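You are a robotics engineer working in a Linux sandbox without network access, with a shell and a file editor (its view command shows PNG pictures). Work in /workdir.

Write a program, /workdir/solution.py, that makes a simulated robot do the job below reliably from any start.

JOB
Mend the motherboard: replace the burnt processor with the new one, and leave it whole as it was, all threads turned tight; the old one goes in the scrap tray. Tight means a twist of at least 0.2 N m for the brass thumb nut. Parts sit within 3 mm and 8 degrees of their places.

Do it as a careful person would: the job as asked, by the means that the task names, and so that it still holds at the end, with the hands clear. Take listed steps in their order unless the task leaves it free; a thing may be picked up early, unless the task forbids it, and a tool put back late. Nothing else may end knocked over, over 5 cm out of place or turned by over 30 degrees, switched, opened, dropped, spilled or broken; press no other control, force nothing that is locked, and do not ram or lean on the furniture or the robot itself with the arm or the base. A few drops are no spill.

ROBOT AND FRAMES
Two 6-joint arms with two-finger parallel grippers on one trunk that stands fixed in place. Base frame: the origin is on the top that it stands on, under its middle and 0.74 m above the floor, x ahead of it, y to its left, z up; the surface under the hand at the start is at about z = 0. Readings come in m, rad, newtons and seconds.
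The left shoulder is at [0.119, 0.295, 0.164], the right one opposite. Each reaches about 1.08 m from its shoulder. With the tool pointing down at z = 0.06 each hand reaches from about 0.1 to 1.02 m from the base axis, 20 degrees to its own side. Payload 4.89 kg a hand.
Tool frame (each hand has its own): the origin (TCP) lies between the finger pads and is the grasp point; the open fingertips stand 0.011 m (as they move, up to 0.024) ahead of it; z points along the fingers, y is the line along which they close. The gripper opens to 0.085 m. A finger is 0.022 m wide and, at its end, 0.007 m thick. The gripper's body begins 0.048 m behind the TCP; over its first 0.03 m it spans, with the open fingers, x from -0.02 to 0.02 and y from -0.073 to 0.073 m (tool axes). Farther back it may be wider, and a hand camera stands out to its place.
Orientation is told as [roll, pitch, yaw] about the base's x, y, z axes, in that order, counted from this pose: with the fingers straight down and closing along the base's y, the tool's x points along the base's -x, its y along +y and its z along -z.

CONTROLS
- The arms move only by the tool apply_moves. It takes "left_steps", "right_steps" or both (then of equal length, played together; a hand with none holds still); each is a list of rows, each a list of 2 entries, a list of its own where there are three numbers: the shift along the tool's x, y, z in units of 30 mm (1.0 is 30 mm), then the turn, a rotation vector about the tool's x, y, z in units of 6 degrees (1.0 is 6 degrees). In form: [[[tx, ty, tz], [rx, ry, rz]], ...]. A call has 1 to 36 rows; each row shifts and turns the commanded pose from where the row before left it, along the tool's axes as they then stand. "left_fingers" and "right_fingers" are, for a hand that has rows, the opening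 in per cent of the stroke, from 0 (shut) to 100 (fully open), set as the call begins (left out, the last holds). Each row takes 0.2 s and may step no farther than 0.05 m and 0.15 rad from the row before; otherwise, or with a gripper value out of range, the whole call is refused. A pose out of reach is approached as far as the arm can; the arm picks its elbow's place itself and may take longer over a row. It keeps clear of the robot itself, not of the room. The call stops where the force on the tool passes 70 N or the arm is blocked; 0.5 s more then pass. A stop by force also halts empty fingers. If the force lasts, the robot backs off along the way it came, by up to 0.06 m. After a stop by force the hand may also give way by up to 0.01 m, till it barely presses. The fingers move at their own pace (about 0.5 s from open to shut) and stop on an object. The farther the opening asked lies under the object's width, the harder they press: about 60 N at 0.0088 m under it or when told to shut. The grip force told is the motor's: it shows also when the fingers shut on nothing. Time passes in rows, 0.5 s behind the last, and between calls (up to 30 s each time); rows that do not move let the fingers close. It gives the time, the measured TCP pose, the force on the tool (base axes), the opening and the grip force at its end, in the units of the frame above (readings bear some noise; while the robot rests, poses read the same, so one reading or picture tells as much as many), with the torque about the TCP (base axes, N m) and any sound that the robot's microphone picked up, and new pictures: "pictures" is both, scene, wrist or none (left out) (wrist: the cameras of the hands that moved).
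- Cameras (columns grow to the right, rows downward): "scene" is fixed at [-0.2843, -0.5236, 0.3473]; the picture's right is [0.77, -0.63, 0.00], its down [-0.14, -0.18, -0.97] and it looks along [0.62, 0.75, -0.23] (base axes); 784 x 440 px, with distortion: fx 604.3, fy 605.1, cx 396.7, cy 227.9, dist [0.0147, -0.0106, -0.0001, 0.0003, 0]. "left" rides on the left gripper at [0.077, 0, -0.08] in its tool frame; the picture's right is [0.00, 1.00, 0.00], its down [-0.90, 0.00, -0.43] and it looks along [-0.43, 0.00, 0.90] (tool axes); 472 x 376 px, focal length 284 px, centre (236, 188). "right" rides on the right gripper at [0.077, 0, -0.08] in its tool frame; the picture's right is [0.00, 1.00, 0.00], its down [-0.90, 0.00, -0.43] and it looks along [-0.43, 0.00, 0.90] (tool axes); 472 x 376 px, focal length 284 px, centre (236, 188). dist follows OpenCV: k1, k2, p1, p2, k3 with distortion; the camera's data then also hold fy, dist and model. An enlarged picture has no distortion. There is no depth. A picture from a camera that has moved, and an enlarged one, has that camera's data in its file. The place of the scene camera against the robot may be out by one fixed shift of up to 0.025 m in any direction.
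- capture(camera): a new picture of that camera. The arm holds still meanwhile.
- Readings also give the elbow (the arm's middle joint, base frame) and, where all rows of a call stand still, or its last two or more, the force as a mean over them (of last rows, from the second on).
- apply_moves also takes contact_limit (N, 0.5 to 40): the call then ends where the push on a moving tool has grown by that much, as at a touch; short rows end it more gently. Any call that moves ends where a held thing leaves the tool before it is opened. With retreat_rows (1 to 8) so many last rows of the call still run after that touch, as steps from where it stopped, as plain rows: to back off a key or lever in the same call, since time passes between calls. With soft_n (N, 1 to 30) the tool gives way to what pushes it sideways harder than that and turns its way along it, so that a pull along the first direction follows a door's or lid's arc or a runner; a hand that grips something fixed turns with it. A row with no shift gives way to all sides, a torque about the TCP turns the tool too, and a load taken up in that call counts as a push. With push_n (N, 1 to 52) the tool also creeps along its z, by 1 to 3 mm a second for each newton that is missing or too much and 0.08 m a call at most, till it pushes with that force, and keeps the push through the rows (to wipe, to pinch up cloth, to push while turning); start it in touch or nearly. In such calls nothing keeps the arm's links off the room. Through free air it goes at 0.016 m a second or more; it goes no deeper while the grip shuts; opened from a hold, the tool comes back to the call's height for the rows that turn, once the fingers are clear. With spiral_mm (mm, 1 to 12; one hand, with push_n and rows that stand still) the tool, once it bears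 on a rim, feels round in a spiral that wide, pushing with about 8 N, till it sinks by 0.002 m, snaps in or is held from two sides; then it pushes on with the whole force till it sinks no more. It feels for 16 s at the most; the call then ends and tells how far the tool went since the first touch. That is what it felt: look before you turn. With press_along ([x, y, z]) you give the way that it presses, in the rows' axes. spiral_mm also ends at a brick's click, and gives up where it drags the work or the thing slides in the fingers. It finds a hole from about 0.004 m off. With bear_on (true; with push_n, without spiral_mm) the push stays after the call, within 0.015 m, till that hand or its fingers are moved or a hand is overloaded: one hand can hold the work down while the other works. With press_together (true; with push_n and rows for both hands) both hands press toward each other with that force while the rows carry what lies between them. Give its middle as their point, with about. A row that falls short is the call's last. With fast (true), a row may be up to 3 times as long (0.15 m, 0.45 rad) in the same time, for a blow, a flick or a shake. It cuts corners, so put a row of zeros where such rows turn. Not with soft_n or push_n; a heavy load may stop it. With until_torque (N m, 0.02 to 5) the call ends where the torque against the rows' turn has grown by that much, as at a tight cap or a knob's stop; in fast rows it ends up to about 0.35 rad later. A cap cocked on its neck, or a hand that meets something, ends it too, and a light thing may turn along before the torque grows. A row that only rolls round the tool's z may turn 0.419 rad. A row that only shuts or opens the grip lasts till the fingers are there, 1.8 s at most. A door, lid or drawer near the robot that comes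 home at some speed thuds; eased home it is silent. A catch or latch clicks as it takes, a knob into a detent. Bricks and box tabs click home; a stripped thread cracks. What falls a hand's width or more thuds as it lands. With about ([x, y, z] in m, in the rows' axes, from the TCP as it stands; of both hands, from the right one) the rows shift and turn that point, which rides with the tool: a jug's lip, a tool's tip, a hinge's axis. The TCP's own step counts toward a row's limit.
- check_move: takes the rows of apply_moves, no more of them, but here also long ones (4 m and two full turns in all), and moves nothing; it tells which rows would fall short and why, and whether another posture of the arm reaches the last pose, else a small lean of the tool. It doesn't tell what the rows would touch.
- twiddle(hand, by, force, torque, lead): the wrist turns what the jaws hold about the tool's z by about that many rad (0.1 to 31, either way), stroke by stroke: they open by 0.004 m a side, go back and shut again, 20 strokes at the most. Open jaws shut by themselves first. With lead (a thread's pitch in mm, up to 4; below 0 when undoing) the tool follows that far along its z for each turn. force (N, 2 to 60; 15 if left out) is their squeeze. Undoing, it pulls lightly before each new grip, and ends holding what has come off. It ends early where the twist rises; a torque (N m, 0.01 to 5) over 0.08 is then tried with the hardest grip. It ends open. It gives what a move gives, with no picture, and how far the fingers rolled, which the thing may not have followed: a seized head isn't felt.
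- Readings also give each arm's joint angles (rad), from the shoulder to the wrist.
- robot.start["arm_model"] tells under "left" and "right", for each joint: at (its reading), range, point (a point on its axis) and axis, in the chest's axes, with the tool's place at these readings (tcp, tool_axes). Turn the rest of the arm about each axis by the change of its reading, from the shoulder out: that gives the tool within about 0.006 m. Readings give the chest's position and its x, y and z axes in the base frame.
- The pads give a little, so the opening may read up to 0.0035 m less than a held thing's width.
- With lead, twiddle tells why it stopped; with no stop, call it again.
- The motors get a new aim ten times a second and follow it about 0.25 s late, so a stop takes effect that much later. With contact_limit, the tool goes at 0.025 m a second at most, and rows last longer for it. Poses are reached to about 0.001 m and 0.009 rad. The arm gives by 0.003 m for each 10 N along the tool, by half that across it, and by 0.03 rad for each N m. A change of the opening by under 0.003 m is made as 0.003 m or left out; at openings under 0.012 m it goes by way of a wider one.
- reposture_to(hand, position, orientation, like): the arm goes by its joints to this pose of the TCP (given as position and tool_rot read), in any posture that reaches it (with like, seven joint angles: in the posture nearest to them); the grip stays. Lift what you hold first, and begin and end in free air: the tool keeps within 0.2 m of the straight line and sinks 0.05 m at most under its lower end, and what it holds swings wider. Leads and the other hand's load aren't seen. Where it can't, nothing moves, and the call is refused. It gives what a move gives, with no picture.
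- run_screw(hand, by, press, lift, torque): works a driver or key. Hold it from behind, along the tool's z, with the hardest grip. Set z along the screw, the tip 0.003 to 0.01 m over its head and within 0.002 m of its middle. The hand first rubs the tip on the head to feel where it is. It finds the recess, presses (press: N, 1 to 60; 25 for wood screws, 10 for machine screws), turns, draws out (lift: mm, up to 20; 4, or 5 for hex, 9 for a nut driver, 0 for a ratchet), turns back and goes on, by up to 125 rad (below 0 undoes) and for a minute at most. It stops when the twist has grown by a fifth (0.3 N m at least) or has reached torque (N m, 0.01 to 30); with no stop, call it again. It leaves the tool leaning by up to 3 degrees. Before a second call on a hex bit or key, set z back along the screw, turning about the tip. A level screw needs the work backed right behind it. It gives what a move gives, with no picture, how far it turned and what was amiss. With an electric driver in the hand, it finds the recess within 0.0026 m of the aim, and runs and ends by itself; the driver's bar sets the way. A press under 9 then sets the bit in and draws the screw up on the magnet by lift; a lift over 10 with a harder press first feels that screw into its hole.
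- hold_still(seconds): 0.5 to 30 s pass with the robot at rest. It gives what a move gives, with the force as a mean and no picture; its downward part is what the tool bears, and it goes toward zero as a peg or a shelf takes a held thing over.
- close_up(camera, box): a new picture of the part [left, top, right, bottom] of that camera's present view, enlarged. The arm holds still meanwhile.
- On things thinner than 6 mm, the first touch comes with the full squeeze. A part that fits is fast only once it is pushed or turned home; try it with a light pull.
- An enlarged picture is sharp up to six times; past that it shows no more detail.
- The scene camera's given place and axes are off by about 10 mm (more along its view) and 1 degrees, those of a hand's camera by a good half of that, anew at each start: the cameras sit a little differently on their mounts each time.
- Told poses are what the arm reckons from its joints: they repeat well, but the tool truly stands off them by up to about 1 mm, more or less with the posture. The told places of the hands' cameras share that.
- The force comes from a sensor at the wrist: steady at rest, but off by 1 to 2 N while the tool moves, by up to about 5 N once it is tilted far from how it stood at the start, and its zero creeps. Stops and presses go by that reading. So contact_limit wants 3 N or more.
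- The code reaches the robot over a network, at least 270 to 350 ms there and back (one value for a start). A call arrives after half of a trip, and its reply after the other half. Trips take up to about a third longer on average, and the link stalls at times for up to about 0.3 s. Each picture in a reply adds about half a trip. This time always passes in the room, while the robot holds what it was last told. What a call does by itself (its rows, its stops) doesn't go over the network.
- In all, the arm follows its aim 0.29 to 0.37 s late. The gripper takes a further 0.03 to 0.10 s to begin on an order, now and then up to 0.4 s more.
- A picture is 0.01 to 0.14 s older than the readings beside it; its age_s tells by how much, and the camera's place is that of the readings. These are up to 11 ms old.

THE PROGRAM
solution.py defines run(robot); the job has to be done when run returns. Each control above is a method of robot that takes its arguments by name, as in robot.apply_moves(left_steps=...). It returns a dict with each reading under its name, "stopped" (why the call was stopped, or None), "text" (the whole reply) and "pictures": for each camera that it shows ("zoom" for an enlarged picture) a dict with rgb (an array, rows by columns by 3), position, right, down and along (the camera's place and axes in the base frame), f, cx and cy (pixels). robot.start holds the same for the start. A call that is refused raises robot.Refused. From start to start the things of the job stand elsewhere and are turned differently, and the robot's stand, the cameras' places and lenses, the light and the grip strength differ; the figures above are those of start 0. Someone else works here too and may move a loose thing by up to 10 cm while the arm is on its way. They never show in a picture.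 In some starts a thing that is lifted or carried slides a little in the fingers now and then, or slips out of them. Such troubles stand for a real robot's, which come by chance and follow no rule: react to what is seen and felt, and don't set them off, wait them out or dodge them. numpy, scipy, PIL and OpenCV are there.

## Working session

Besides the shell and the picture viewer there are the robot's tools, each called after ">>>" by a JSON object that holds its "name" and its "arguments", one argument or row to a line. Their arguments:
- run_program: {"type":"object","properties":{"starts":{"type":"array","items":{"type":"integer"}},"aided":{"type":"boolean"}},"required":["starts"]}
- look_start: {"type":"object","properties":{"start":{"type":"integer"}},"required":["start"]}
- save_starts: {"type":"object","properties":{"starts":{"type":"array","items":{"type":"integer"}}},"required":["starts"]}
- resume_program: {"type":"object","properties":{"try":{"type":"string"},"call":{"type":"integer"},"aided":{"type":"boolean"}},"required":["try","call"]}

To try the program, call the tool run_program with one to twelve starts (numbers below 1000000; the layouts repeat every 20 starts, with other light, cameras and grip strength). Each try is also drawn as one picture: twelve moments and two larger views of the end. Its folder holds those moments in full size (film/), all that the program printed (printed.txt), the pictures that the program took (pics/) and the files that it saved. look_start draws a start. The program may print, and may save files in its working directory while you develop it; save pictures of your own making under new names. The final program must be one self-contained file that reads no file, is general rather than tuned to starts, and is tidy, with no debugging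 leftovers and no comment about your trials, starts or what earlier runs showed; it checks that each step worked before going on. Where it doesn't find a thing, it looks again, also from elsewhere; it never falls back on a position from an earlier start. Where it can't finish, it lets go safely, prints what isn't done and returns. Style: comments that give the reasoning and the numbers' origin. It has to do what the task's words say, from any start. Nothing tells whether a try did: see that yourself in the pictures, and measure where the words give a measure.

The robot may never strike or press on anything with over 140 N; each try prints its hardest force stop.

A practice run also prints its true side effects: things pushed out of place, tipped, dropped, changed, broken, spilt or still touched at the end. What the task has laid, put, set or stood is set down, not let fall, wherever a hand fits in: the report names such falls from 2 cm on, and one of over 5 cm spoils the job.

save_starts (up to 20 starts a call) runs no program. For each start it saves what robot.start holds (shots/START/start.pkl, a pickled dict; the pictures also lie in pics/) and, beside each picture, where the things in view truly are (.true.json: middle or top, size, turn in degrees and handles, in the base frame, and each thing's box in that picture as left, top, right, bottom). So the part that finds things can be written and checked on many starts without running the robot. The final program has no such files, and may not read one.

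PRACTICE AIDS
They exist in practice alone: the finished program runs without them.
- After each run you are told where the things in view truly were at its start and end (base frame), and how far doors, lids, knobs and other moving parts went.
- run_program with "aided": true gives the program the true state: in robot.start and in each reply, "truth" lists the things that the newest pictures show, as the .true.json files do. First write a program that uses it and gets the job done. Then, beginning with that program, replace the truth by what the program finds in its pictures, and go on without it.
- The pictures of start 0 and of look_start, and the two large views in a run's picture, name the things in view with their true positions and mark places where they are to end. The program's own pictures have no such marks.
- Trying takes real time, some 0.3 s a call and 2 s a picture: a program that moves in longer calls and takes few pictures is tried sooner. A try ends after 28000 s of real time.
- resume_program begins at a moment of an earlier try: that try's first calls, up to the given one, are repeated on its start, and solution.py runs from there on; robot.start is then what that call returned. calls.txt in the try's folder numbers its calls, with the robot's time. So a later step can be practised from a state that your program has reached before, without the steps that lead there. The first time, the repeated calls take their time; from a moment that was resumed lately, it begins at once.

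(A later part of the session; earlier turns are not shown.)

```bash
cd /workdir && sed -n 1,420p src/e_job.py
```

```text
# ---------------------------------------------------------------------------- the job

class Thing:
    """Something on the bench, and where it is believed to be."""

    def __init__(self, name, shape, period, body=None):
        self.name, self.shape, self.body = name, shape, body or shape
        self.period = period        # the turn after which it looks the same; 0 if it is round
        self.frame = None
        self.doubtful = False       # it may lie anywhere, and any way up

    def middle(self):
        return apply(self.frame, self.shape.middle)

    def is_upright(self):
        return tilt_of(self.frame) < 4 * DEG


class Part(Thing):
    """A thing that is carried. For its seat it is gripped across its x."""

    def __init__(self, name, shape, period, width, tips, opening, seat_y, seat_z, entry, slack):
        super().__init__(name, shape, period)
        self.width = width * MM
        self.tips = tips * MM           # height of the fingertips over its foot
        self.opening = opening * MM     # of the fingers going down round it
        self.in_board = shift(0, seat_y * MM, seat_z * MM)
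        self.entry = entry * MM         # this far over its seat it is clear of studs or guides
        self.slack = slack * MM         # seen higher than this over its seat, it stands on a rim
        self.seat = None
        self.grip = None                # its pose in the tool's frame
        self.gripped_shape = None
        self.height_error = 0.0         # of the camera's measure, where the part is known to sit

    def is_seated(self, frame):
        return np.linalg.norm((frame - self.seat)[:3, 3]) < 9 * MM


LEANS = np.arange(-40, 71, 10) * DEG        # beyond them the camera or the wrist meets the bench
Grasp = namedtuple('Grasp', 'tool width opening')

PITCH = 1 * MM              # of the studs' thread
THREAD = 6.2 * MM           # a nut comes free this far over its seat
SNUG = 0.6 * MM             # the nuts wait this far over their seats till both are on
TIGHT = 0.3                 # N m; the job asks for 0.2, and the sensor is good to 0.03
LIGHT_GRIP, HARD_GRIP = 5 * MM, 10 * MM     # asked under the width: about 35 N and 60 N
CARRY_HEIGHT, CARRY_STEP = 12 * MM, 18 * MM     # low and at 0.09 m/s: what slips does not tumble
ROOM = 0.13                 # the camera stands out 0.1 m from the TCP
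INNER_REACH = 0.26          # an upright tool gets no nearer than 0.24 m to the arm's axis
SURVEY = ((0.42, -0.52), (0.3, -0.22), (0.28, 0.0))
FURTHER_SURVEY = ((0.3, 0.15), (0.5, -0.2), (0.2, -0.1), (0.35, -0.7))


def is_new(tool, tried):
    """Whether a tool pose differs from all those tried, by 8 degrees or 12 mm."""
    return all(np.abs(tool - other)[:3, :3].max() > 0.14 or np.abs(tool - other)[:3, 3].max() > 12 * MM
               for other in tried)


class Job:
    def __init__(self, robot):
        self.robot = robot
        self.hand, self.idle_hand = Hand(robot, 'right'), Hand(robot, 'left')
        self.eye = Eye(robot, self.hand)
        self.bench = Bench()
        half, full = np.pi, 2 * np.pi
        self.board = Thing('board', board_shape(), full, BOARD_BODY)
        self.tray = Thing('scrap tray', tray_shape(), half, TRAY_BODY)
        self.pad = Thing('pad', pad_shape(), half / 2, PAD_BODY)
        # name, shape, period, width, fingertip height, opening, seat y and z, entry height, slack
        self.fan = Part('fan', fan_shape(), half, 55, 1.5, 72, 0, 68, 13, 1.5)
        self.nuts = [Part(f'{name} thumb nut', nut_shape(), 0, 25.6, 2.5, 38, y, 65, 29, 1.5)
                     for name, y in (('first', -STUD_Y), ('second', STUD_Y))]
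        self.bar = Part('clamp bar', bar_shape(), half, 14, 3.2, 30, 0, 55.7, 39, 2.5)
        self.sink = Part('heat sink', sink_shape(), half, 50, 12, 66, 0, 31.8, 10, 1.5)
        self.old, self.new = (
            Part(f'{name} processor', processor_shape(*colours), full, 40, -3, 52, 0, 26, 8, 1.2)
            for name, *colours in (('burnt', 'brown', 'olive'), ('new', 'grey', 'green')))
        self.parts = [self.fan, *self.nuts, self.bar, self.sink, self.old, self.new]

    def steps(self):
        """The job as (what it achieves, function, arguments)."""
        cooler = [self.fan, *self.nuts, self.bar, self.sink]
        steps = [('the board, tray and new processor found', self.survey)]
        steps += [(f'the {part.name} taken off', self.take_off, part) for part in cooler]
        steps += [('the burnt processor laid in the scrap tray', self.scrap)]
        steps += [(f'the {part.name} put on', self.put_on, part)
                  for part in (self.new, self.sink, self.bar)]
        steps += [(f'the {nut.name} screwed on', self.screw_on, nut) for nut in self.nuts]
        steps += [('the thumb nuts turned tight', self.tighten)]
        steps += [('the fan pushed on', self.put_on, self.fan)]
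        steps += [('the scrap tray checked', self.check_scrap)]
        return steps

    # ------------------------------------------------------------------------ finding things

    def survey(self):
        """Map the bench from over the leaflet's top, then calibrate the camera on the board."""
        self.idle_hand.rise(0.42)
        self.idle_hand.move(upright(0.45, 0.2, 0.5, 0))     # its wrist stays 0.1 m under the wall shelf
        self.hand.rise(0.4)
        views, things = [], (self.board, self.tray, self.pad)
        for k, place in enumerate(SURVEY + FURTHER_SURVEY):
            self.hand.move(upright(*place, 0.4, 90 * DEG), gap=OPEN)
            views.append(self.eye.wide())
            if k + 1 >= len(SURVEY):
                self.learn_bench_colour(views)
                if all([self.spot(thing, views) for thing in things]):
                    break
        else:
            missing = [thing.name for thing in things if thing.frame is None]
            raise Trouble('cannot see the ' + ' or the '.join(missing))
        views += self.calibrate()
        for view in views:
            view.camera = view.told @ self.eye.mount_error
            self.bench.add(view)
        for thing in (self.tray, self.pad):         # once more, with the camera's true place
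            thing.frame = find(views[:k + 1], thing.shape, thing.frame, (0.024, 0.024, 0),
                               (0, 0, 5 * DEG), 4 * MM, RESTING, count=1).frame
        self.bench.finish(things)
        for part in self.parts:
            part.seat = part.frame = self.board.frame @ part.in_board
        self.new.frame = self.pad.frame @ shift(z=16 * MM)      # on the pad's pedestal

    def learn_bench_colour(self, views):
        """The bench is what most of the survey pictures show."""
        if self.eye.bench_chroma is None:
            samples = np.concatenate([chroma(view.rgb[:250:4, ::4]).reshape(-1, 2) for view in views])
            mode = np.median(samples, axis=0)
            for _ in range(5):
                mode = samples[np.linalg.norm(samples - mode, axis=1) < 0.12].mean(0)
            self.eye.bench_chroma = mode
            for view in views:
                view.bench_chroma = mode

    def glimpses(self, thing, view, count, way_up=np.eye(4), height=0):
        """The fits anywhere in a wide view that have the thing's colours."""
        eye, shape = view.camera[:3, 3], thing.shape
        middle = eye + view.camera[:3, 2] * (height - eye[2]) / view.camera[2, 2]
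        reach = 0.7 * eye[2]
        swing = thing.period / 2 if abs(way_up[2, 2]) > 0.5 else np.pi
        fits = find_all([view], shape, lying(shape, way_up, middle), (reach, reach, 0), (0, 0, swing),
                        max(shape.radius / 12, 4 * MM), RESTING, count=count)
        return [fit for fit in fits if fit.colour > 0.45]

    def spot(self, thing, views):
        """Find a large thing in the survey views."""
        if thing.frame is None:
            fits = [fit for view in views for fit in self.glimpses(thing, view, 2) if fit.met > 0.4]
            if fits:
                thing.frame = max(fits, key=merit).frame
        return thing.frame is not None

    def calibrate(self):
        """Find the board and the error of the camera's told place together. Views from four
        sides separate the two, shifted views fix the yaw, near and leaning ones the rest."""
        shape, rough = self.board.shape, self.board.frame
        self.hand.move(upright(rough[0, 3], rough[1, 3], 0.4, 90 * DEG))
        views, sightings = [], []
        for yaw, aside, height, lean in ((90, 0, 0.25, 0), (180, 0.05, 0.19, 0), (180, -0.05, 0.19, 0),
                                         (90, 0, 0.2, 25), (90, 0, 0.125, 0), (0, 0.05, 0.19, 0),
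                                         (0, -0.05, 0.19, 0), (-90, 0, 0.2, 0), (-90, 0, 0.125, 0)):
            goal = rough @ upright(0, aside, height, yaw * DEG) @ turn(y=lean * DEG)
            if not self.hand.can_reach(goal):
                continue
            self.hand.move(goal)
            view = self.eye.wide()
            views.append(view)
            fit = find([view], shape, rough, (0.03, 0.03, 0.021), (0, 0, 4 * DEG), 3 * MM, LOOSE, count=2)
            if fit.met > 0.55:
                seen, pixels, _ = view.outline(shape, fit.frame)
                sightings.append((view, shape.points[seen][::3], pixels[::3]))
                if len(sightings) == 1:
                    rough = shift(*fit.frame[:2, 3]) @ turn(z=yaw_of(fit.frame))
        if len(sightings) < 4:
            raise Trouble('cannot make out the board')
        # The mount is good to about 8 mm and 0.6 degrees; the board lies on the bench, at z = 0.
        spread = np.array([8 * MM] * 3 + [0.6 * DEG] * 3 + [0.03, 0.03, 5 * DEG])

        def unknowns(x):
            x = x * spread
            return twist(x[:6]), shift(*rough[:2, 3] + x[6:8]) @ turn(z=yaw_of(rough) + x[8])

        def misfit(x):
            error, frame = unknowns(x)
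            return np.concatenate([x] + [
                (view.project(apply(inv(view.told @ error) @ frame, points)) - pixels).ravel() / 1.5
                for view, points, pixels in sightings])

        solution = np.zeros(9)
        for loss in ('soft_l1', 'cauchy'):      # the second all but ignores a view that was misread
            solution = optimize.least_squares(misfit, solution, loss=loss).x
        self.eye.mount_error, self.board.frame = unknowns(solution)
        return views

    def see(self, thing, guess):
        """Whether an upright thing lies about there, seen from where the hand is. Notes its pose."""
        view = self.eye.close(thing.shape, guess, 15 * MM)
        fit = find([view], thing.shape, guess, (0.02, 0.02, 0), (0, 0, thing.period / 2),
                   thing.shape.radius / 16 + 0.5 * MM, RESTING)
        if fit.met < 0.55 or merit(fit) < 0.7:
            return False
        thing.frame = fit.frame
        return True

    def sight(self, thing, guess):
        """The same from close above it; for a part, from straight over its grasp."""
        grasp = self.usual_grasp(thing, guess) if isinstance(thing, Part) else None
        hover = self.raised(grasp.tool) if grasp else next(self.hovers(guess[:3, 3], 0.15), None)
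        return hover is not None and self.travel(hover, OPEN) and self.see(thing, guess)

    def views_round(self, place, radius, count):
        """Close views of a place from different sides."""
        views, corners = [], place + lattice(*[[-radius, radius]] * 3)
        for hover in self.hovers(place, 0.11):
            if self.travel(hover, OPEN):
                views.append(self.eye.enlarged(corners))
            if len(views) == count:
                break
        return views

    def inspect(self, thing, place, proof):
        """Whether the thing lies about there in any pose, with a fit of that merit."""
        views = self.views_round(place, thing.shape.radius + 0.02, 3)
        if len(views) < 2:
            return False
        fits = sorted(find_anyhow(views, thing.shape, thing.period, place), key=merit, reverse=True)
        frame = next((fit.frame for fit in fits if merit(fit) > proof and fit.colour > 0.3
                      and self.may_lie(thing, fit.frame)), None)
        if frame is None:
            return False
        if not thing.period:    # a round thing's x is free: take the level one
            frame = frame @ turn(z=np.arctan2(-frame[2, 0], frame[2, 1]))
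        thing.frame, thing.doubtful = frame, False
        if thing.is_upright() and frame[2, 3] < 2 * MM:
            thing.frame = shift(*frame[:2, 3]) @ turn(z=yaw_of(frame))      # flat on the bench
        return True

    def may_lie(self, thing, frame):
        """Whether the thing would be borne by something there, without being sunk into the bench or
        board, or taken for another part or for the socket, which looks like a processor."""
        outside = apply(frame, thing.shape.skin)
        floor = np.minimum(self.relief(-4 * MM, thing).under(outside), PCB_TOP * MM)
        others = [part.middle() for part in self.parts if part is not thing and not part.doubtful]
        others.append(apply(self.board.frame, [0, 0, 21 * MM]))
        return ((outside[:, 2] - floor).min() > -2.5 * MM
                and self.relief(6 * MM, thing).clearance(outside) < 5 * MM
                and np.linalg.norm(others - apply(frame, thing.shape.middle), axis=1).min() > 6 * MM)

    def suspects(self, thing, view):
        """Places in a wide view where the thing may lie, on the bench or on something,
        the likeliest first."""
        shape, places = thing.shape, []
        fits = [fit for way_up, height in product(shape.ways_up, (0, 0.025))
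                for fit in self.glimpses(thing, view, 4, way_up, height)]
        known = [view.pixels(part.middle()) for part in self.parts      # its twin, if it has one
                 if part is not thing and part.shape.radius == shape.radius]
        for frame, _, _ in sorted(fits, key=merit, reverse=True):
            middle = apply(frame, shape.middle)
            pixel = view.pixels(middle)
            if (self.bench.room(middle) > -0.02         # the leaflet has pictures of the parts
                    and all(np.linalg.norm(pixel - other) > 0.014 * view.scale(frame) for other in known)):
                known.append(pixel)
                places.append(np.r_[middle[:2], apply(frame, shape.corners())[:, 2].min()])
        return places[:3]

    def locate(self, thing):
        """Make sure of a thing's pose, searching farther and farther if it is not as it was."""
        if not thing.doubtful and thing.is_upright() and self.sight(thing, thing.frame):
            return
        print(f'Looking for the {thing.name}.')
        last = np.r_[thing.middle()[:2], np.clip(thing.frame[2, 3], 0, 0.03)]
        thing.doubtful = True
        for yaw, proof in ((90, 0.95), (0, 0.8)):       # true fits come to 1.0 to 1.4, false ones to 0.75
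            tried = []
            for lookout in self.lookouts(last, yaw * DEG):
                if not (self.hand.can_reach(lookout) and self.travel(lookout, OPEN)):
                    continue
                for place in self.suspects(thing, self.eye.wide()) + [last]:
                    if all(np.linalg.norm((place - other)[:2]) > 0.018 for other in tried):
                        tried.append(place)
                        if self.inspect(thing, place, proof):
                            return
        raise Trouble(f'cannot find the {thing.name}')

    def lookouts(self, near, yaw):
        """Poses for wide views of the bench, the nearest first."""
        places = lattice(np.arange(0.1, 0.7, 0.05), np.arange(-0.8, 0.5, 0.05))
        usable = (self.bench.room(places) > ROOM - 0.02) & self.within_reach(places)
        chosen = []
        for place in sorted(places[usable], key=lambda place: np.linalg.norm(place - near[:2])):
            if all(np.linalg.norm(place - other) > 0.14 for other in chosen):
                chosen.append(place)
        return [upright(*place, 0.25, yaw) for place in chosen]

    def hovers(self, place, height):
        """Poses that look at a place from different sides and from that height over it. Beside a tall
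        thing the tool has to lean, or else to stay above it."""
        outward = place[:2] - self.hand.base
        over = self.hand.base + outward * max(1, (INNER_REACH + 0.01) / np.linalg.norm(outward))
        for (lean, least), yaw in product(((0, 0), (35, 0), (-25, 0), (0, OVER_LEAFLET + 0.02)),
                                          (90, -30, 180, -90, 30, 135)):
            hover = upright(*over, place[2], yaw * DEG) @ turn(y=lean * DEG) @ shift(z=-height)
            hover[2, 3] = max(hover[2, 3], least, self.safe_heights([hover], OPEN)[0])
            if self.bench.intrusion(apply(hover, hand_skin(OPEN))) <= 0 and self.hand.can_reach(hover):
                yield hover

    # ------------------------------------------------------------------------ getting about

    def within_reach(self, places):
        reach = np.linalg.norm(places[..., :2] - self.hand.base, axis=-1)
        return (reach > INNER_REACH + 0.02) & (reach < 0.75)

    def relief(self, margin, without=None):
        return Relief([thing for thing in (self.board, self.tray, self.pad, *self.parts)
                       if thing not in (without, self.hand.load)], margin)

    def skin(self, gap=None):
        """Points on the outside of the hand and its load, in the tool's frame."""
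        part = self.hand.load
        if part:
            return np.r_[hand_skin(self.hand.gap), apply(part.grip, part.shape.skin)]
        return np.r_[hand_skin(self.hand.gap), hand_skin(gap or self.hand.gap)]

    def safe_heights(self, tools, gap=None):
        """The lowest TCP heights at which the hand may move sideways through these poses."""
        if self.hand.load:
            relief, clear = self.relief(12 * MM), CARRY_HEIGHT
        else:
            relief, clear = self.relief(26 * MM), 35 * MM
        skin = self.skin(gap)
        return np.array([tool[2, 3] - relief.clearance(apply(tool, skin)) + clear for tool in tools])

    def bend(self, a, b, inner_reach):
        """Where the best way between two places bends. Each centimetre too near to a tall thing or
        to the arm's own axis makes a way count three times longer. A load goes round things
        rather than over them."""
        bends = np.r_[[(a + b) / 2], self.bench.cells[::7, :2]]
        relief, cost = self.relief(30 * MM), 0
        for end in (a, b):
            leg = end + np.linspace(0, 1, 16)[:, None, None] * (bends - end)
            cramp = (np.maximum(ROOM - self.bench.room(leg), 0)
                     + np.maximum(inner_reach - np.linalg.norm(leg - self.hand.base, axis=2), 0))
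            toll = 1 + 300 * cramp + (60 * relief.under(leg) if self.hand.load else 0)
            cost += toll.mean(0) * np.linalg.norm(bends - end, axis=1)
        return bends[cost.argmin()]

    def ways(self, goal, gap):
        """Paths to a pose, round tall things and over low ones, the best first. They differ in
        their bend and in where the tool turns; the last ones go over everything."""
        hand, skin = self.hand, self.skin(gap)
        step = CARRY_STEP if hand.load else ROW_SHIFT
        start, end = hand.tool[:3, 3], goal[:3, 3]
        axes_at, angle = hand.turning(goal)
        if distance(hand.tool, goal) < 4 * MM and angle < 4 * DEG:      # all but straight up or down
            yield hand.line(goal, step)
        allowed = max(self.bench.intrusion(apply(tool, skin)) for tool in (hand.tool, goal)) + Bench.CELL
        bends = [self.bend(start[:2], end[:2], reach) for reach in (INNER_REACH, INNER_REACH + 0.1)]
        for lift, bend in product((0, OVER_LEAFLET), (*bends, self.board.frame[:2, 3])):
            corners = np.repeat([start, [*bend, start[2]], [*end[:2], start[2]]], 2, axis=0)
            first, second = (np.linalg.norm(bend - place[:2]) + 1e-6 for place in (start, end))
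            even = first / (first + second)
            for shares in ((0, 0, even, even, 1, 1), (0, 0, 0, 1, 1, 1), (0, 1, 1, 1, 1, 1), (0, 0, 0, 0, 0, 1)):
                way = hand.stations(corners, shares, angle, step)
                heights = self.safe_heights([pose(axes_at(share), place) for *place, share in way], gap) + lift
                heights[[0, -1]] = np.maximum(heights[[0, -1]], [start[2], end[2]])
                # Climb and sink at a slope of 1.5; in a turn the camera goes round at 0.1 m.
                gone = np.cumsum(np.linalg.norm(np.diff(way, axis=0, prepend=way[:1]) * [1, 1, 0, 0.1 * angle], axis=1))
                way[:, 2] = (heights - 1.5 * np.abs(gone - gone[:, None])).max(1)
                way = np.r_[way[:1], way, [[*end, 1]]]
                path = hand.through(way[:, :3], way[:, 3], goal, min(1.5 * step, ROW_SHIFT + 2 * MM))
                if max(self.bench.intrusion(apply(tool, skin)) for tool in path) <= allowed:
                    yield path

    def travel(self, goal, gap=None):
        """Go to a pose; an empty hand takes that opening on the way. True if it got there."""
        gap = None if self.hand.load else gap
        path = next(filter(self.hand.can_follow, self.ways(goal, gap)), None)
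        return path is not None and self.hand.follow(path, gap)

    def raised(self, tool):
        """The pose over this one from which its surroundings are in good view."""
        return shift(z=0.07) @ tool

    # ------------------------------------------------------------------------ holding things

    def usual_grasp(self, part, frame, failed=()):
        """The grasp of an upright part that suits its seat, or None if there is no way to it.
        Close to the arm's own base the tool has to lean; that is about the closing line,
        so the pads stay flat."""
        checks = [(self.relief(margin, part), hand_skin(gap))
                  for margin, gap in ((2 * MM, part.opening), (0, part.width))]
        if part.period:
            yaws = (90, -90)
        else:
            frame, yaws = shift(*frame[:3, 3]), (90, 0, 180, -90, 45, 135, -45, -135)
        for lean, yaw in product((0, -15, 15, -24, 24), yaws):
            tool = (frame @ upright(0, 0, part.tips, yaw * DEG) @ turn(y=lean * DEG)
                    @ shift(z=-tip_lead(part.width)))
            if not part.is_seated(frame):
                lack = max(0, *(0.7 * MM - relief.clearance(apply(tool, skin)) for relief, skin in checks))
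                if lack > 4.5 * MM - min(part.tips, 0) or not self.bench.is_free(apply(tool, checks[0][1])):
                    continue
                tool = shift(z=lack) @ tool
            if is_new(tool, failed) and self.hand.can_reach(self.raised(tool), tool):
                return Grasp(tool, part.width, part.opening)
        return None

    def close_on(self, width, squeeze=HARD_GRIP):
        """Shut the fingers. True if they stop at that width."""
        self.hand.set_gap(max(width - squeeze, 0))
        return -3.2 * MM < self.hand.gap - width < 2 * MM

    def note_grip(self, part):
        """Measure a part that has just been gripped the usual way and still rests. The fingers
        have drawn it to their middle and squared it up."""
        hand = self.hand
        level = turn(z=yaw_of(hand.tool @ DOWN))
        guess = shift(*part.frame[:3, 3]) @ level @ turn(z=-90 * DEG)
        if part.period and abs(wrap(yaw_of(guess) - yaw_of(part.frame))) > 90 * DEG:
```

```bash
cd /workdir && sed -n 420,945p src/e_job.py
```

```text
        if part.period and abs(wrap(yaw_of(guess) - yaw_of(part.frame))) > 90 * DEG:
            guess = guess @ turn(z=np.pi)
        guess = shift(*-hand.tool[:3, 1] * (inv(hand.tool) @ guess)[1, 3] * [1, 1, 0]) @ guess
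        view = self.eye.close(part.shape, guess, 8 * MM)
        fit = find([view], part.shape, guess, (4 * MM, 1.4 * MM, 0), (0, 0, 0), 0.7 * MM, GRIPPED, level[:3, :3])
        if fit.met < 0.45:
            return False
        part.grip = inv(hand.tool) @ fit.frame
        part.gripped_shape = as_seen(view, part.shape, fit.frame)
        hand.load = part
        return True

    def reach_for(self, grasp):
        """Come down round a part, in the plane of the pads, and shut the fingers on it."""
        hand, across = self.hand, grasp.tool[:3, 1]
        back = shift(*0.025 * (Z - across[2] * across)) @ grasp.tool
        if not self.travel(shift(z=0.01) @ back, grasp.opening):
            return False
        hand.move(back)
        hand.move(grasp.tool, step=5 * MM, contact_limit=5)
        if hand.tool[2, 3] - grasp.tool[2, 3] < 2 * MM and self.close_on(grasp.width):
            return True
        hand.release(grasp.opening)
        hand.move(shift(z=0.01) @ back, step=CARRY_STEP)
        return False

    def pick(self, part):
        """Find a part, stand it upright if it is not, grip it and lift it a little."""
        hand, failed = self.hand, []
        for _ in range(10):
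            self.locate(part)
            grasp = self.usual_grasp(part, part.frame, failed) if part.is_upright() else None
            if grasp is None:
                self.set_right(part, failed)
                continue
            if self.reach_for(grasp):
                if self.note_grip(part):
                    # Slowly: the fan's sleeves let go with a jerk, at up to 40 N.
                    lift = part.entry + 8 * MM if part.is_seated(part.frame) else CARRY_HEIGHT
                    hand.rise(hand.tool[2, 3] + lift, step=5 * MM)
                    return
                self.let_go(grasp.opening)
            failed.append(grasp.tool)
            part.doubtful = True
        raise Trouble(f'cannot grip the {part.name}')

    def check_grip(self, part):
        """Look at the held part, which may have slid or swung between the pads.
        Gives its pose, or None if it cannot be made out."""
        tool = self.hand.tool
        expected, axes, shape = tool @ part.grip, tool[:3, :3], part.gripped_shape
        view = self.eye.close(shape, expected, 12 * MM)
        fit = refine([view], shape, expected, axes, HELD)
        slid = find([view], shape, expected, (15 * MM, 0, 15 * MM), (0, 42 * DEG, 0), 1.5 * MM, SLID,
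                    axes, count=6)
        if merit(slid) > merit(fit) + 0.04:
            fit = slid
        if fit.met < 0.5:
            return None
        part.grip = inv(tool) @ fit.frame
        return fit.frame

    def tool_for(self, part, frame):
        """The tool pose that puts the held part at frame."""
        return frame @ inv(part.grip)

    def lower(self, goal):
        """Go down to a pose, or till the load bears. The arm gives 0.3 mm a newton and stops
        0.3 s late, so 2 mm rows overshoot by under 10 N."""
        self.hand.move(shift(z=-1.5 * MM) @ goal, step=2 * MM, contact_limit=5)

    def let_go(self, opening):
        hand = self.hand
        hand.release(opening)
        hand.move(shift(z=0.025) @ hand.tool, step=0.01)

    def set_down(self, part, frame):
        """Carry the held part to a level place and stand it there. False if there is no way."""
        hand, goal = self.hand, self.tool_for(part, frame)
        if not self.travel(shift(z=CARRY_HEIGHT + 6 * MM) @ goal):
            return False
        self.lower(goal)
        part.frame = shift(*(hand.tool - goal)[:2, 3]) @ frame
        # If it bears early, it has slid or something lies there.
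        part.doubtful = hand.tool[2, 3] - goal[2, 3] > 4 * MM - min(part.tips, 0)
        self.let_go(min(hand.gap + 12 * MM, OPEN))
        return True

    def put_away(self, part, rest=np.eye(4)):
        """Stand the held part on the bench."""
        for _ in range(5):
            frame = self.free_place(part, rest)
            done = self.set_down(part, frame)
            if not done or part.doubtful:
                self.bench.bare &= np.linalg.norm(self.bench.cells[:, :2] - frame[:2, 3], axis=1) > 0.04
            if done:
                return
        raise Trouble(f'no way to put the {part.name} down')

    def free_place(self, part, rest=np.eye(4)):
        """A pose on the bare bench for the held part, as near as there is room for it and the
        hand. rest is its pose on the bench's origin."""
        def radius(thing):
            return max(thing.shape.radius, thing.opening / 2 + 0.02)

        hand, cells = self.hand, self.bench.cells
        taken = np.any([self.bench.under(thing.shape, thing.frame, 0.015)
                        for thing in (self.board, self.tray, self.pad)], axis=0)
        usable = self.bench.distance_from(taken) > radius(part)
        for other in self.parts:
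            if other is not part:
                usable &= (np.linalg.norm(cells[:, :2] - other.middle()[:2], axis=1)
                           > radius(part) + radius(other) + 0.01)
        usable &= self.bench.bare & (self.bench.clearance > ROOM) & self.within_reach(cells)
        away = np.linalg.norm(cells[:, :2] - hand.tool[:2, 3], axis=1)
        relief, skin = self.relief(12 * MM), hand_skin(OPEN)
        unturned = yaw_of(hand.tool @ DOWN) - yaw_of(self.tool_for(part, rest) @ DOWN)
        while usable.any():
            place = cells[np.argmin(np.where(usable, away, np.inf))]
            for yaw in (0, 45, -45, 90, -90, 135, -135, 180):
                frame = shift(*place) @ turn(z=unturned + yaw * DEG) @ rest
                tool = self.tool_for(part, frame)
                points = apply(tool, skin)
                heights = relief.under(points)
                if (((heights == 0) | (points[:, 2] > heights + 10 * MM)).all()
                        and self.bench.intrusion(points) < -0.01
                        and hand.can_reach(self.raised(tool), tool)):
                    return frame
            usable &= np.linalg.norm(cells - place, axis=1) > 0.03
        raise Trouble(f'no room to put the {part.name} down')

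    def persist(self, part, attempt):
        """Repeat an attempt with a part till it has worked; a dropped part is picked up again."""
        for _ in range(8):
            try:
                if attempt():
                    return
            except Dropped:
                print(f'The {part.name} has slipped out of the fingers.')
                part.frame, part.doubtful = self.hand.tool @ part.grip, True
                self.hand.rise(self.hand.tool[2, 3] + 0.05)
        raise Trouble(f'the {part.name} does not get to its place')

    # ------------------------------------------------------------------------ things lying askew

    def odd_grasps(self, part):
        """Every grasp of the part as it lies that is clear of its surroundings, with its drawbacks."""
        relief, outside = self.relief(2 * MM, part), apply(part.frame, part.shape.skin)
        for middle, line, width in part.shape.pinches:
            middle, line = apply(part.frame, middle), part.frame[:3, :3] @ line
            if abs(line[2]) > 0.6:
                continue
            opening = min(width + 12 * MM, OPEN)
            skin, fingers = np.r_[hand_skin(opening), hand_skin(width)], finger_solids(opening)
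            down = line[2] * line - Z
            down /= np.linalg.norm(down)
            for across, lean, aside in product((line, -line), LEANS, span(9 * MM, 4.5 * MM)):
                base = pose(np.array([np.cross(across, down), across, down]).T, middle) @ turn(y=lean)
                for depth in np.array([10, 7, 4, 2, 0]) * MM:      # of the fingertips past the middle
                    tool = base @ shift(aside, 0, depth - tip_lead(width))
                    points, held = apply(tool, skin), apply(inv(tool), outside)
                    # The part must keep off the palm and lie nowhere in the open fingers' way down.
                    if (relief.clearance(points) > 0.8 * MM and self.bench.is_free(points)
                            and ((held[:, 2] > -42 * MM) | (held[:, 0] < -45 * MM)).all()
                            and not blocked(held, down @ tool[:3, :3], fingers).any()):
                        yield (Grasp(tool, width, opening),
                               abs(lean) + 2 * abs(line[2]) + 30 * abs(aside) - 80 * depth)

    def rests(self, part, grasp):
        """The ways to stand a part so gripped on the bench, turned about the closing line:
        (how far from upright that leaves it, the tool's lean, its pose on the bench's origin)."""
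        grip, skin = inv(grasp.tool) @ part.frame, hand_skin(grasp.width)
        for down, rank in part.shape.downs:
            x, y, z = grip[:3, :3] @ down
            if abs(y) > 0.1:
                continue
            wanted = np.arctan2(-x, z)
            lean = np.clip(wanted, LEANS[0], LEANS[-1])
            if abs(wanted - lean) > (part.shape.tipping if rank == 0 else 0):
                continue
            tool = DOWN @ turn(y=lean)
            tool = shift(z=-apply(tool @ grip, part.shape.skin)[:, 2].min()) @ tool
            if apply(tool, skin)[:, 2].min() > 1.5 * MM:
                rest = tool @ grip
                yield rank + 0.5 * (wanted != lean), lean, shift(*-apply(rest, part.shape.middle)[:2]) @ rest

    def set_right(self, part, failed):
        """Move a part that lies askew or hemmed in to a free place, as upright as one grasp
        allows. The tool can lean by little more than a right angle in all, so a part that is
        upside down is stood on its side first."""
        hand, tried = self.hand, list(failed)
        plans = [(10 * rank + cost + 0.5 * abs(lean), grasp, rest) for grasp, cost in self.odd_grasps(part)
                 for rank, lean, rest in self.rests(part, grasp)]
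        for _, grasp, rest in sorted(plans, key=lambda plan: plan[0]):
            if is_new(grasp.tool, tried):
                if hand.can_reach(self.raised(grasp.tool), grasp.tool):
                    break
                tried.append(grasp.tool)
        else:
            return self.drag_out(part)
        if self.reach_for(grasp):
            part.grip, hand.load = inv(grasp.tool) @ part.frame, part
            hand.rise(hand.tool[2, 3] + CARRY_HEIGHT, step=5 * MM)
            self.put_away(part, rest)
        else:
            failed.append(grasp.tool)
        part.doubtful = True

    def drag_out(self, part):
        """Draw a part that the fingers cannot get round towards open ground, with the shut
        fingertips on its top."""
        hand, relief = self.hand, self.relief(14 * MM, part)
        outside, (x, y, z) = apply(part.frame, part.shape.skin), part.middle()

        def crowding(pull):
            return (relief.under(outside + pull).mean() + 0.1 * np.linalg.norm(pull)
                    + 0.3 * max(ROOM - self.bench.room(part.middle() + pull), 0))

        pull = min((np.r_[pull, 0] for reach in (0.015, 0.03) for pull in circle(reach, count=16)), key=crowding)
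        top = outside[:, 2].max()
        for lean, yaw in product((0, -20, 20), (90, 0, 180, -90)):
            tool = upright(x, y, top, yaw * DEG) @ turn(y=lean * DEG) @ shift(z=-tip_lead(0))
            if (self.bench.is_free(apply(tool, hand_skin(0))) and hand.can_reach(self.raised(tool), tool)
                    and self.travel(shift(z=0.012) @ tool, gap=0)):
                break
        else:
            raise Trouble(f'cannot reach the {part.name}')
        self.lower(shift(z=z - top) @ tool)
        hand.move(shift(*pull) @ hand.tool, step=3 * MM, push_n=3)
        hand.rise(hand.tool[2, 3] + 0.04)
        part.frame, part.doubtful = shift(*pull) @ part.frame, True

    # ------------------------------------------------------------------------ taking apart

    def take_off(self, part):
        def attempt():
            if part.doubtful:
                self.locate(part)
            if part in self.nuts and part.is_seated(part.frame):
                self.unscrew(part)
            else:
                self.pick(part)
            self.put_away(part)
            self.locate(part)
            return part.is_upright() and part.frame[2, 3] < 2 * MM

        self.persist(part, attempt)

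    def over_nut(self, nut, height):
        """The tool, turned as it is now, at the grip of a nut that is so high over its seat."""
        x, y, z = nut.seat[:3, 3]
        return upright(x, y, z + height + nut.tips + tip_lead(nut.width), yaw_of(self.hand.tool @ DOWN))

    def reach_round(self, nut, height):
        """Bring the open fingers down round a nut on its stud."""
        hand = self.hand
        x, y = nut.seat[:2, 3]
        if not (self.travel(upright(x, y, 0.14, 90 * DEG), nut.opening)
                and hand.move(self.over_nut(nut, height + 0.02))
                and hand.move(self.over_nut(nut, height), step=5 * MM, contact_limit=5)):
            raise Trouble(f'something is in the way of the {nut.name}')

    def turn_wrist(self, nut, height, wrist):
        """Let go of a nut and turn the wrist to that angle."""
        hand = self.hand
        if hand.asked != nut.opening:
            hand.release(nut.opening)
        hand.roll(wrist - hand.wrist)
        if np.linalg.norm((hand.tool - self.over_nut(nut, height))[:3, 3]) > 0.8 * MM:
            hand.move(self.over_nut(nut, height))

    def regrip(self, nut, height, wrist, squeeze):
        """Grip a nut anew with the wrist at that angle. Gives the force reading of the free hand."""
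        self.turn_wrist(nut, height, wrist)
        free = self.hand.force[2]
        if not self.close_on(nut.width, squeeze):
            raise Trouble(f'the {nut.name} is not on its stud')
        return free

    def nut_height(self, nut, guess):
        """How high a nut on its stud is over its seat, or None if it cannot be made out."""
        frame = shift(z=guess) @ nut.seat
        view = self.eye.close(nut.shape, frame, 6 * MM)
        spread = np.array([0.15 * MM, 0.15 * MM, 5 * MM, 0.3 * DEG, 0.3 * DEG, 0.1 * DEG])
        fit = find([view], nut.shape, frame, (0, 0, 8 * MM), (0, 0, 0), 0.5 * MM, spread)
        return fit.frame[2, 3] - nut.seat[2, 3] - nut.height_error if fit.met > 0.4 else None

    def unscrew(self, nut):
        """Turn a nut up in strokes of the wrist's whole range till it can be lifted off."""
        hand, stroke = self.hand, 2 * WRIST_RANGE
        climb = stroke / (2 * np.pi) * PITCH
        height = nut.frame[2, 3] - nut.seat[2, 3]
        self.reach_round(nut, height)
        if height == 0:
            self.turn_wrist(nut, 0, WRIST_RANGE)
            nut.height_error = np.clip(self.nut_height(nut, 0) or 0, -1.2 * MM, 1.2 * MM)
        for k in range(14):
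            free = self.regrip(nut, height, WRIST_RANGE, LIGHT_GRIP if k else HARD_GRIP)
            hand.roll(-stroke, -climb)
            height = min(height + climb, THREAD + 0.5 * MM)
            if height < THREAD - 0.5 * MM:
                continue
            # A nut that the thread still holds pulls back with about 7 N when raised by 3 mm.
            hand.play([[[0, 0, -0.1], [0, 0, 0]], STILL, STILL])
            if hand.force[2] > free - 3.5:
                break
            hand.move(self.over_nut(nut, height))
        else:
            raise Trouble(f'the {nut.name} does not come off')
        hand.move(self.over_nut(nut, height))
        self.regrip(nut, THREAD, hand.wrist_at(upright(*hand.tool[:3, 3], 90 * DEG)), HARD_GRIP)
        nut.frame = shift(z=THREAD) @ nut.seat
        if not self.note_grip(nut):
            raise Trouble(f'cannot make out the {nut.name}')
        hand.move(self.over_nut(nut, nut.entry + 5 * MM), step=5 * MM)

    def places_in_tray(self):
        """Poses for the burnt processor in the tray, the middle first. Off the middle the fingers
        (41 mm to either side at the rim's height) still clear the walls, 62 and 52 mm out."""
        for lean, (along_grip, across), quarter in product(
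                (0, 12, -12, 20, -20), [(0, 0), *product((-1, 1), repeat=2)], range(4)):
            inner = (62, 52) if quarter % 2 == 0 else (52, 62)
            yield (self.tray.frame @ turn(z=quarter * np.pi / 2)
                   @ shift(along_grip * (inner[0] - 44) * MM, across * (inner[1] - 28) * MM,
                           (4 + 20 * np.sin(abs(lean) * DEG)) * MM) @ turn(x=lean * DEG))

    def over_tray(self):
        """Carry the burnt processor over the tray, which may be moved meanwhile. Gives its place,
        or None if there is no way with this grasp."""
        hand, tray = self.hand, self.tray
        for _ in range(4):
            for frame in self.places_in_tray():
                tool = self.tool_for(self.old, frame)
                if (abs(hand.wrist_at(tool) - hand.wrist) < 2.4 and hand.can_reach(self.raised(tool), tool)
                        and self.travel(shift(z=26 * MM + CARRY_HEIGHT) @ tool)):       # over the rim
                    break
            else:
                return None
            before = tray.frame
            if not self.see(tray, before):
                self.locate(tray)
            elif distance(before, tray.frame) < 4 * MM:
                return frame
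        return None

    def is_scrapped(self):
        self.locate(self.tray)
        self.locate(self.old)
        x, y, z = apply(inv(self.tray.frame), self.old.middle())
        return abs(x) < 50 * MM and abs(y) < 40 * MM and z < 15 * MM

    def scrap(self):
        old = self.old

        def attempt():
            self.locate(self.tray)
            self.pick(old)
            frame = self.over_tray()
            if frame is None or not self.set_down(old, frame):
                self.put_away(old)
                return False
            old.frame = shift(*old.frame[:2, 3], 4 * MM) @ turn(z=yaw_of(old.frame))     # on its floor
            return self.is_scrapped()

        self.persist(old, attempt)

    def check_scrap(self):
        if not self.is_scrapped():
            self.scrap()

    # ------------------------------------------------------------------------ putting together

    def offer(self, part, target):
        """Bring the held part into its guides or onto its studs. True once it is down at target."""
        hand = self.hand
        clear = part.entry - (target[2, 3] - part.seat[2, 3]) + 2 * MM
        rim = 9 * MM if part is self.fan else part.slack        # the fan's sleeves grip before it is down
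        if not self.travel(shift(z=clear + 8 * MM) @ self.tool_for(part, target)):
            return False
        for _ in range(3):
            now = self.check_grip(part)
            if now is None or tilt_of(now) > 7 * DEG:       # it has swung: better gripped anew
                return False
            goal = self.tool_for(part, target)
            hand.move(shift(z=clear) @ goal, step=5 * MM, contact_limit=8)
            hand.settle(shift(z=clear) @ goal)
            hand.snapped = False
            self.lower(goal)
            now = self.check_grip(part)
            if now is not None and now[2, 3] - target[2, 3] > rim:
                hand.play([STILL] * 2, push_n=6, spiral_mm=4)       # it bears on a rim: feel round
                now = self.check_grip(part)
            if part is self.fan and now is not None and distance(now, target) < 2.5 * MM:
                now = self.push_home(part)
            # One camera tells a part that has slid to about 3 mm along its line of sight.
            if now is not None and np.linalg.norm((now - target)[:3, 3]) < 3.5 * MM:
                return True
            hand.rise(goal[2, 3] + clear + 8 * MM, step=5 * MM)
        return False

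    def push_home(self, part):
        """A push fit takes up to 45 N. It goes home by only 1.2 mm, so the ear tells it best."""
        for force in (25, 40, 52):
            if not self.hand.snapped:
                self.hand.play([STILL] * 8, push_n=force)
        return self.check_grip(part)

    def misfit(self, part):
        """How far any corner of a part is over or under its seat, seen from two sides."""
        shape = part.shape
        views = self.views_round(apply(part.seat, shape.middle), shape.radius, 2)
        fit = find(views, shape, part.seat, [2 * MM] * 3, [3 * DEG] * 3, 1 * MM, LOOSE, count=2)
        if fit.met < 0.45 or distance(fit.frame, part.seat) > 2.5 * MM:
            part.doubtful = True
            return np.inf
        part.frame = fit.frame
        return np.abs(apply(fit.frame, shape.corners()) - apply(part.seat, shape.corners()))[:, 2].max()

    def put_on(self, part):
        # What still measures high when it has been seated anew is likely the camera's error.
        tolerances = (part.slack + extra * MM for extra in chain([0.2, 0.6], repeat(1.5)))

        def attempt():
            self.pick(part)
            # A nut slides down the stud as far as the thread's start.
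            target = shift(z=THREAD * (part in self.nuts)) @ part.seat
            if not self.offer(part, target):
                self.put_away(part)
                return False
            part.frame = target
            if part in self.nuts:
                self.hand.release(part.opening)
                return True
            self.let_go(part.opening)
            return self.misfit(part) < next(tolerances)

        self.persist(part, attempt)

    def screw_on(self, nut):
        """Run a nut down to just over the bar. The bar rocks on the heat sink's edge, so a nut
        that goes lower than its seat lifts the other end six times as much."""
        hand, height = self.hand, THREAD
        self.put_on(nut)
        for _ in range(16):
            if height < SNUG + 0.1 * MM:
                break
            stroke = min(2 * WRIST_RANGE, (height - SNUG) / PITCH * 2 * np.pi)
            drop = stroke / (2 * np.pi) * PITCH
            # Every stroke ends at the wrist angle from which the seated nut was measured.
            self.regrip(nut, height, WRIST_RANGE - stroke, LIGHT_GRIP)
            hand.play([[[0, 0, 1 * MM / 0.03], [0, 0, 0]]])         # 3 N, so that the thread catches
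            if hand.roll(stroke, drop, until_torque=0.15):
                height -= drop
            elif height > THREAD - 2 * MM:      # it has caught askew: back, and once more
                hand.roll(-WRIST_RANGE - hand.wrist, -PITCH)
            else:
                break
            self.turn_wrist(nut, height, WRIST_RANGE)
            seen = self.nut_height(nut, height)
            if seen is not None:    # good to 0.3 mm; the turns tell more once the thread has caught
                height += (seen - height) * (0.4 if abs(seen - height) < 0.6 * MM else 1)
        else:
            raise Trouble(f'the {nut.name} does not run down its thread')
        nut.frame = shift(z=height) @ nut.seat
        hand.release(nut.opening)
        hand.rise(0.14)

    def twist_tight(self, nut):
        """Turn a nut till it takes the torque. Gives its height over the seat."""
        hand, height = self.hand, nut.frame[2, 3] - nut.seat[2, 3]
        self.reach_round(nut, height)
        hand.settle(self.over_nut(nut, height))
        for _ in range(4):
            hand.read(self.robot.twiddle(hand=hand.side, by=2 * np.pi, force=30, torque=TIGHT,
                                         lead=PITCH / MM))
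            if 'torque asked for' in hand.reply['text']:
                break
        else:
            raise Trouble(f'the {nut.name} does not come tight')
        hand.release(nut.opening)
        self.turn_wrist(nut, 0, WRIST_RANGE)
        height = self.nut_height(nut, 0) or 0
        nut.frame = shift(z=height) @ nut.seat
        hand.rise(0.14)
        return height

    def tighten(self):
        """Each nut loads the other through the bar, so the one tightened first is gone over again.
        A nut that ends high would keep the fan from going home: then the other is backed off."""
        first, second = self.nuts
        for _ in range(3):
            if self.twist_tight(second) < 1.5 * MM:
                self.twist_tight(first)
                self.twist_tight(second)
                return
            self.reach_round(first, 0)
            self.regrip(first, 0, WRIST_RANGE, HARD_GRIP)
            self.hand.roll(-np.pi, -PITCH / 2)
            self.hand.release(first.opening)
        raise Trouble('the clamp bar does not come down level')

    def withdraw(self):
        """Put down what is held and take the hand away."""
        hand = self.hand
        try:
            if hand.load:
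                self.put_away(hand.load)
        except (Trouble, Dropped):
            pass
        if not hand.load:
            hand.rise(0.2)
            hand.rise(0.32, gap=OPEN)


def run(robot):
    job = Job(robot)
    steps = job.steps()
    try:
        while steps:
            _, function, *arguments = steps[0]
            function(*arguments)
            steps.pop(0)
        print('The motherboard is mended.')
    except (Trouble, robot.Refused) as reason:
        print(f'Stopped: {reason}. Not done: ' + '; '.join(step[0] for step in steps) + '.')
    job.withdraw()
```

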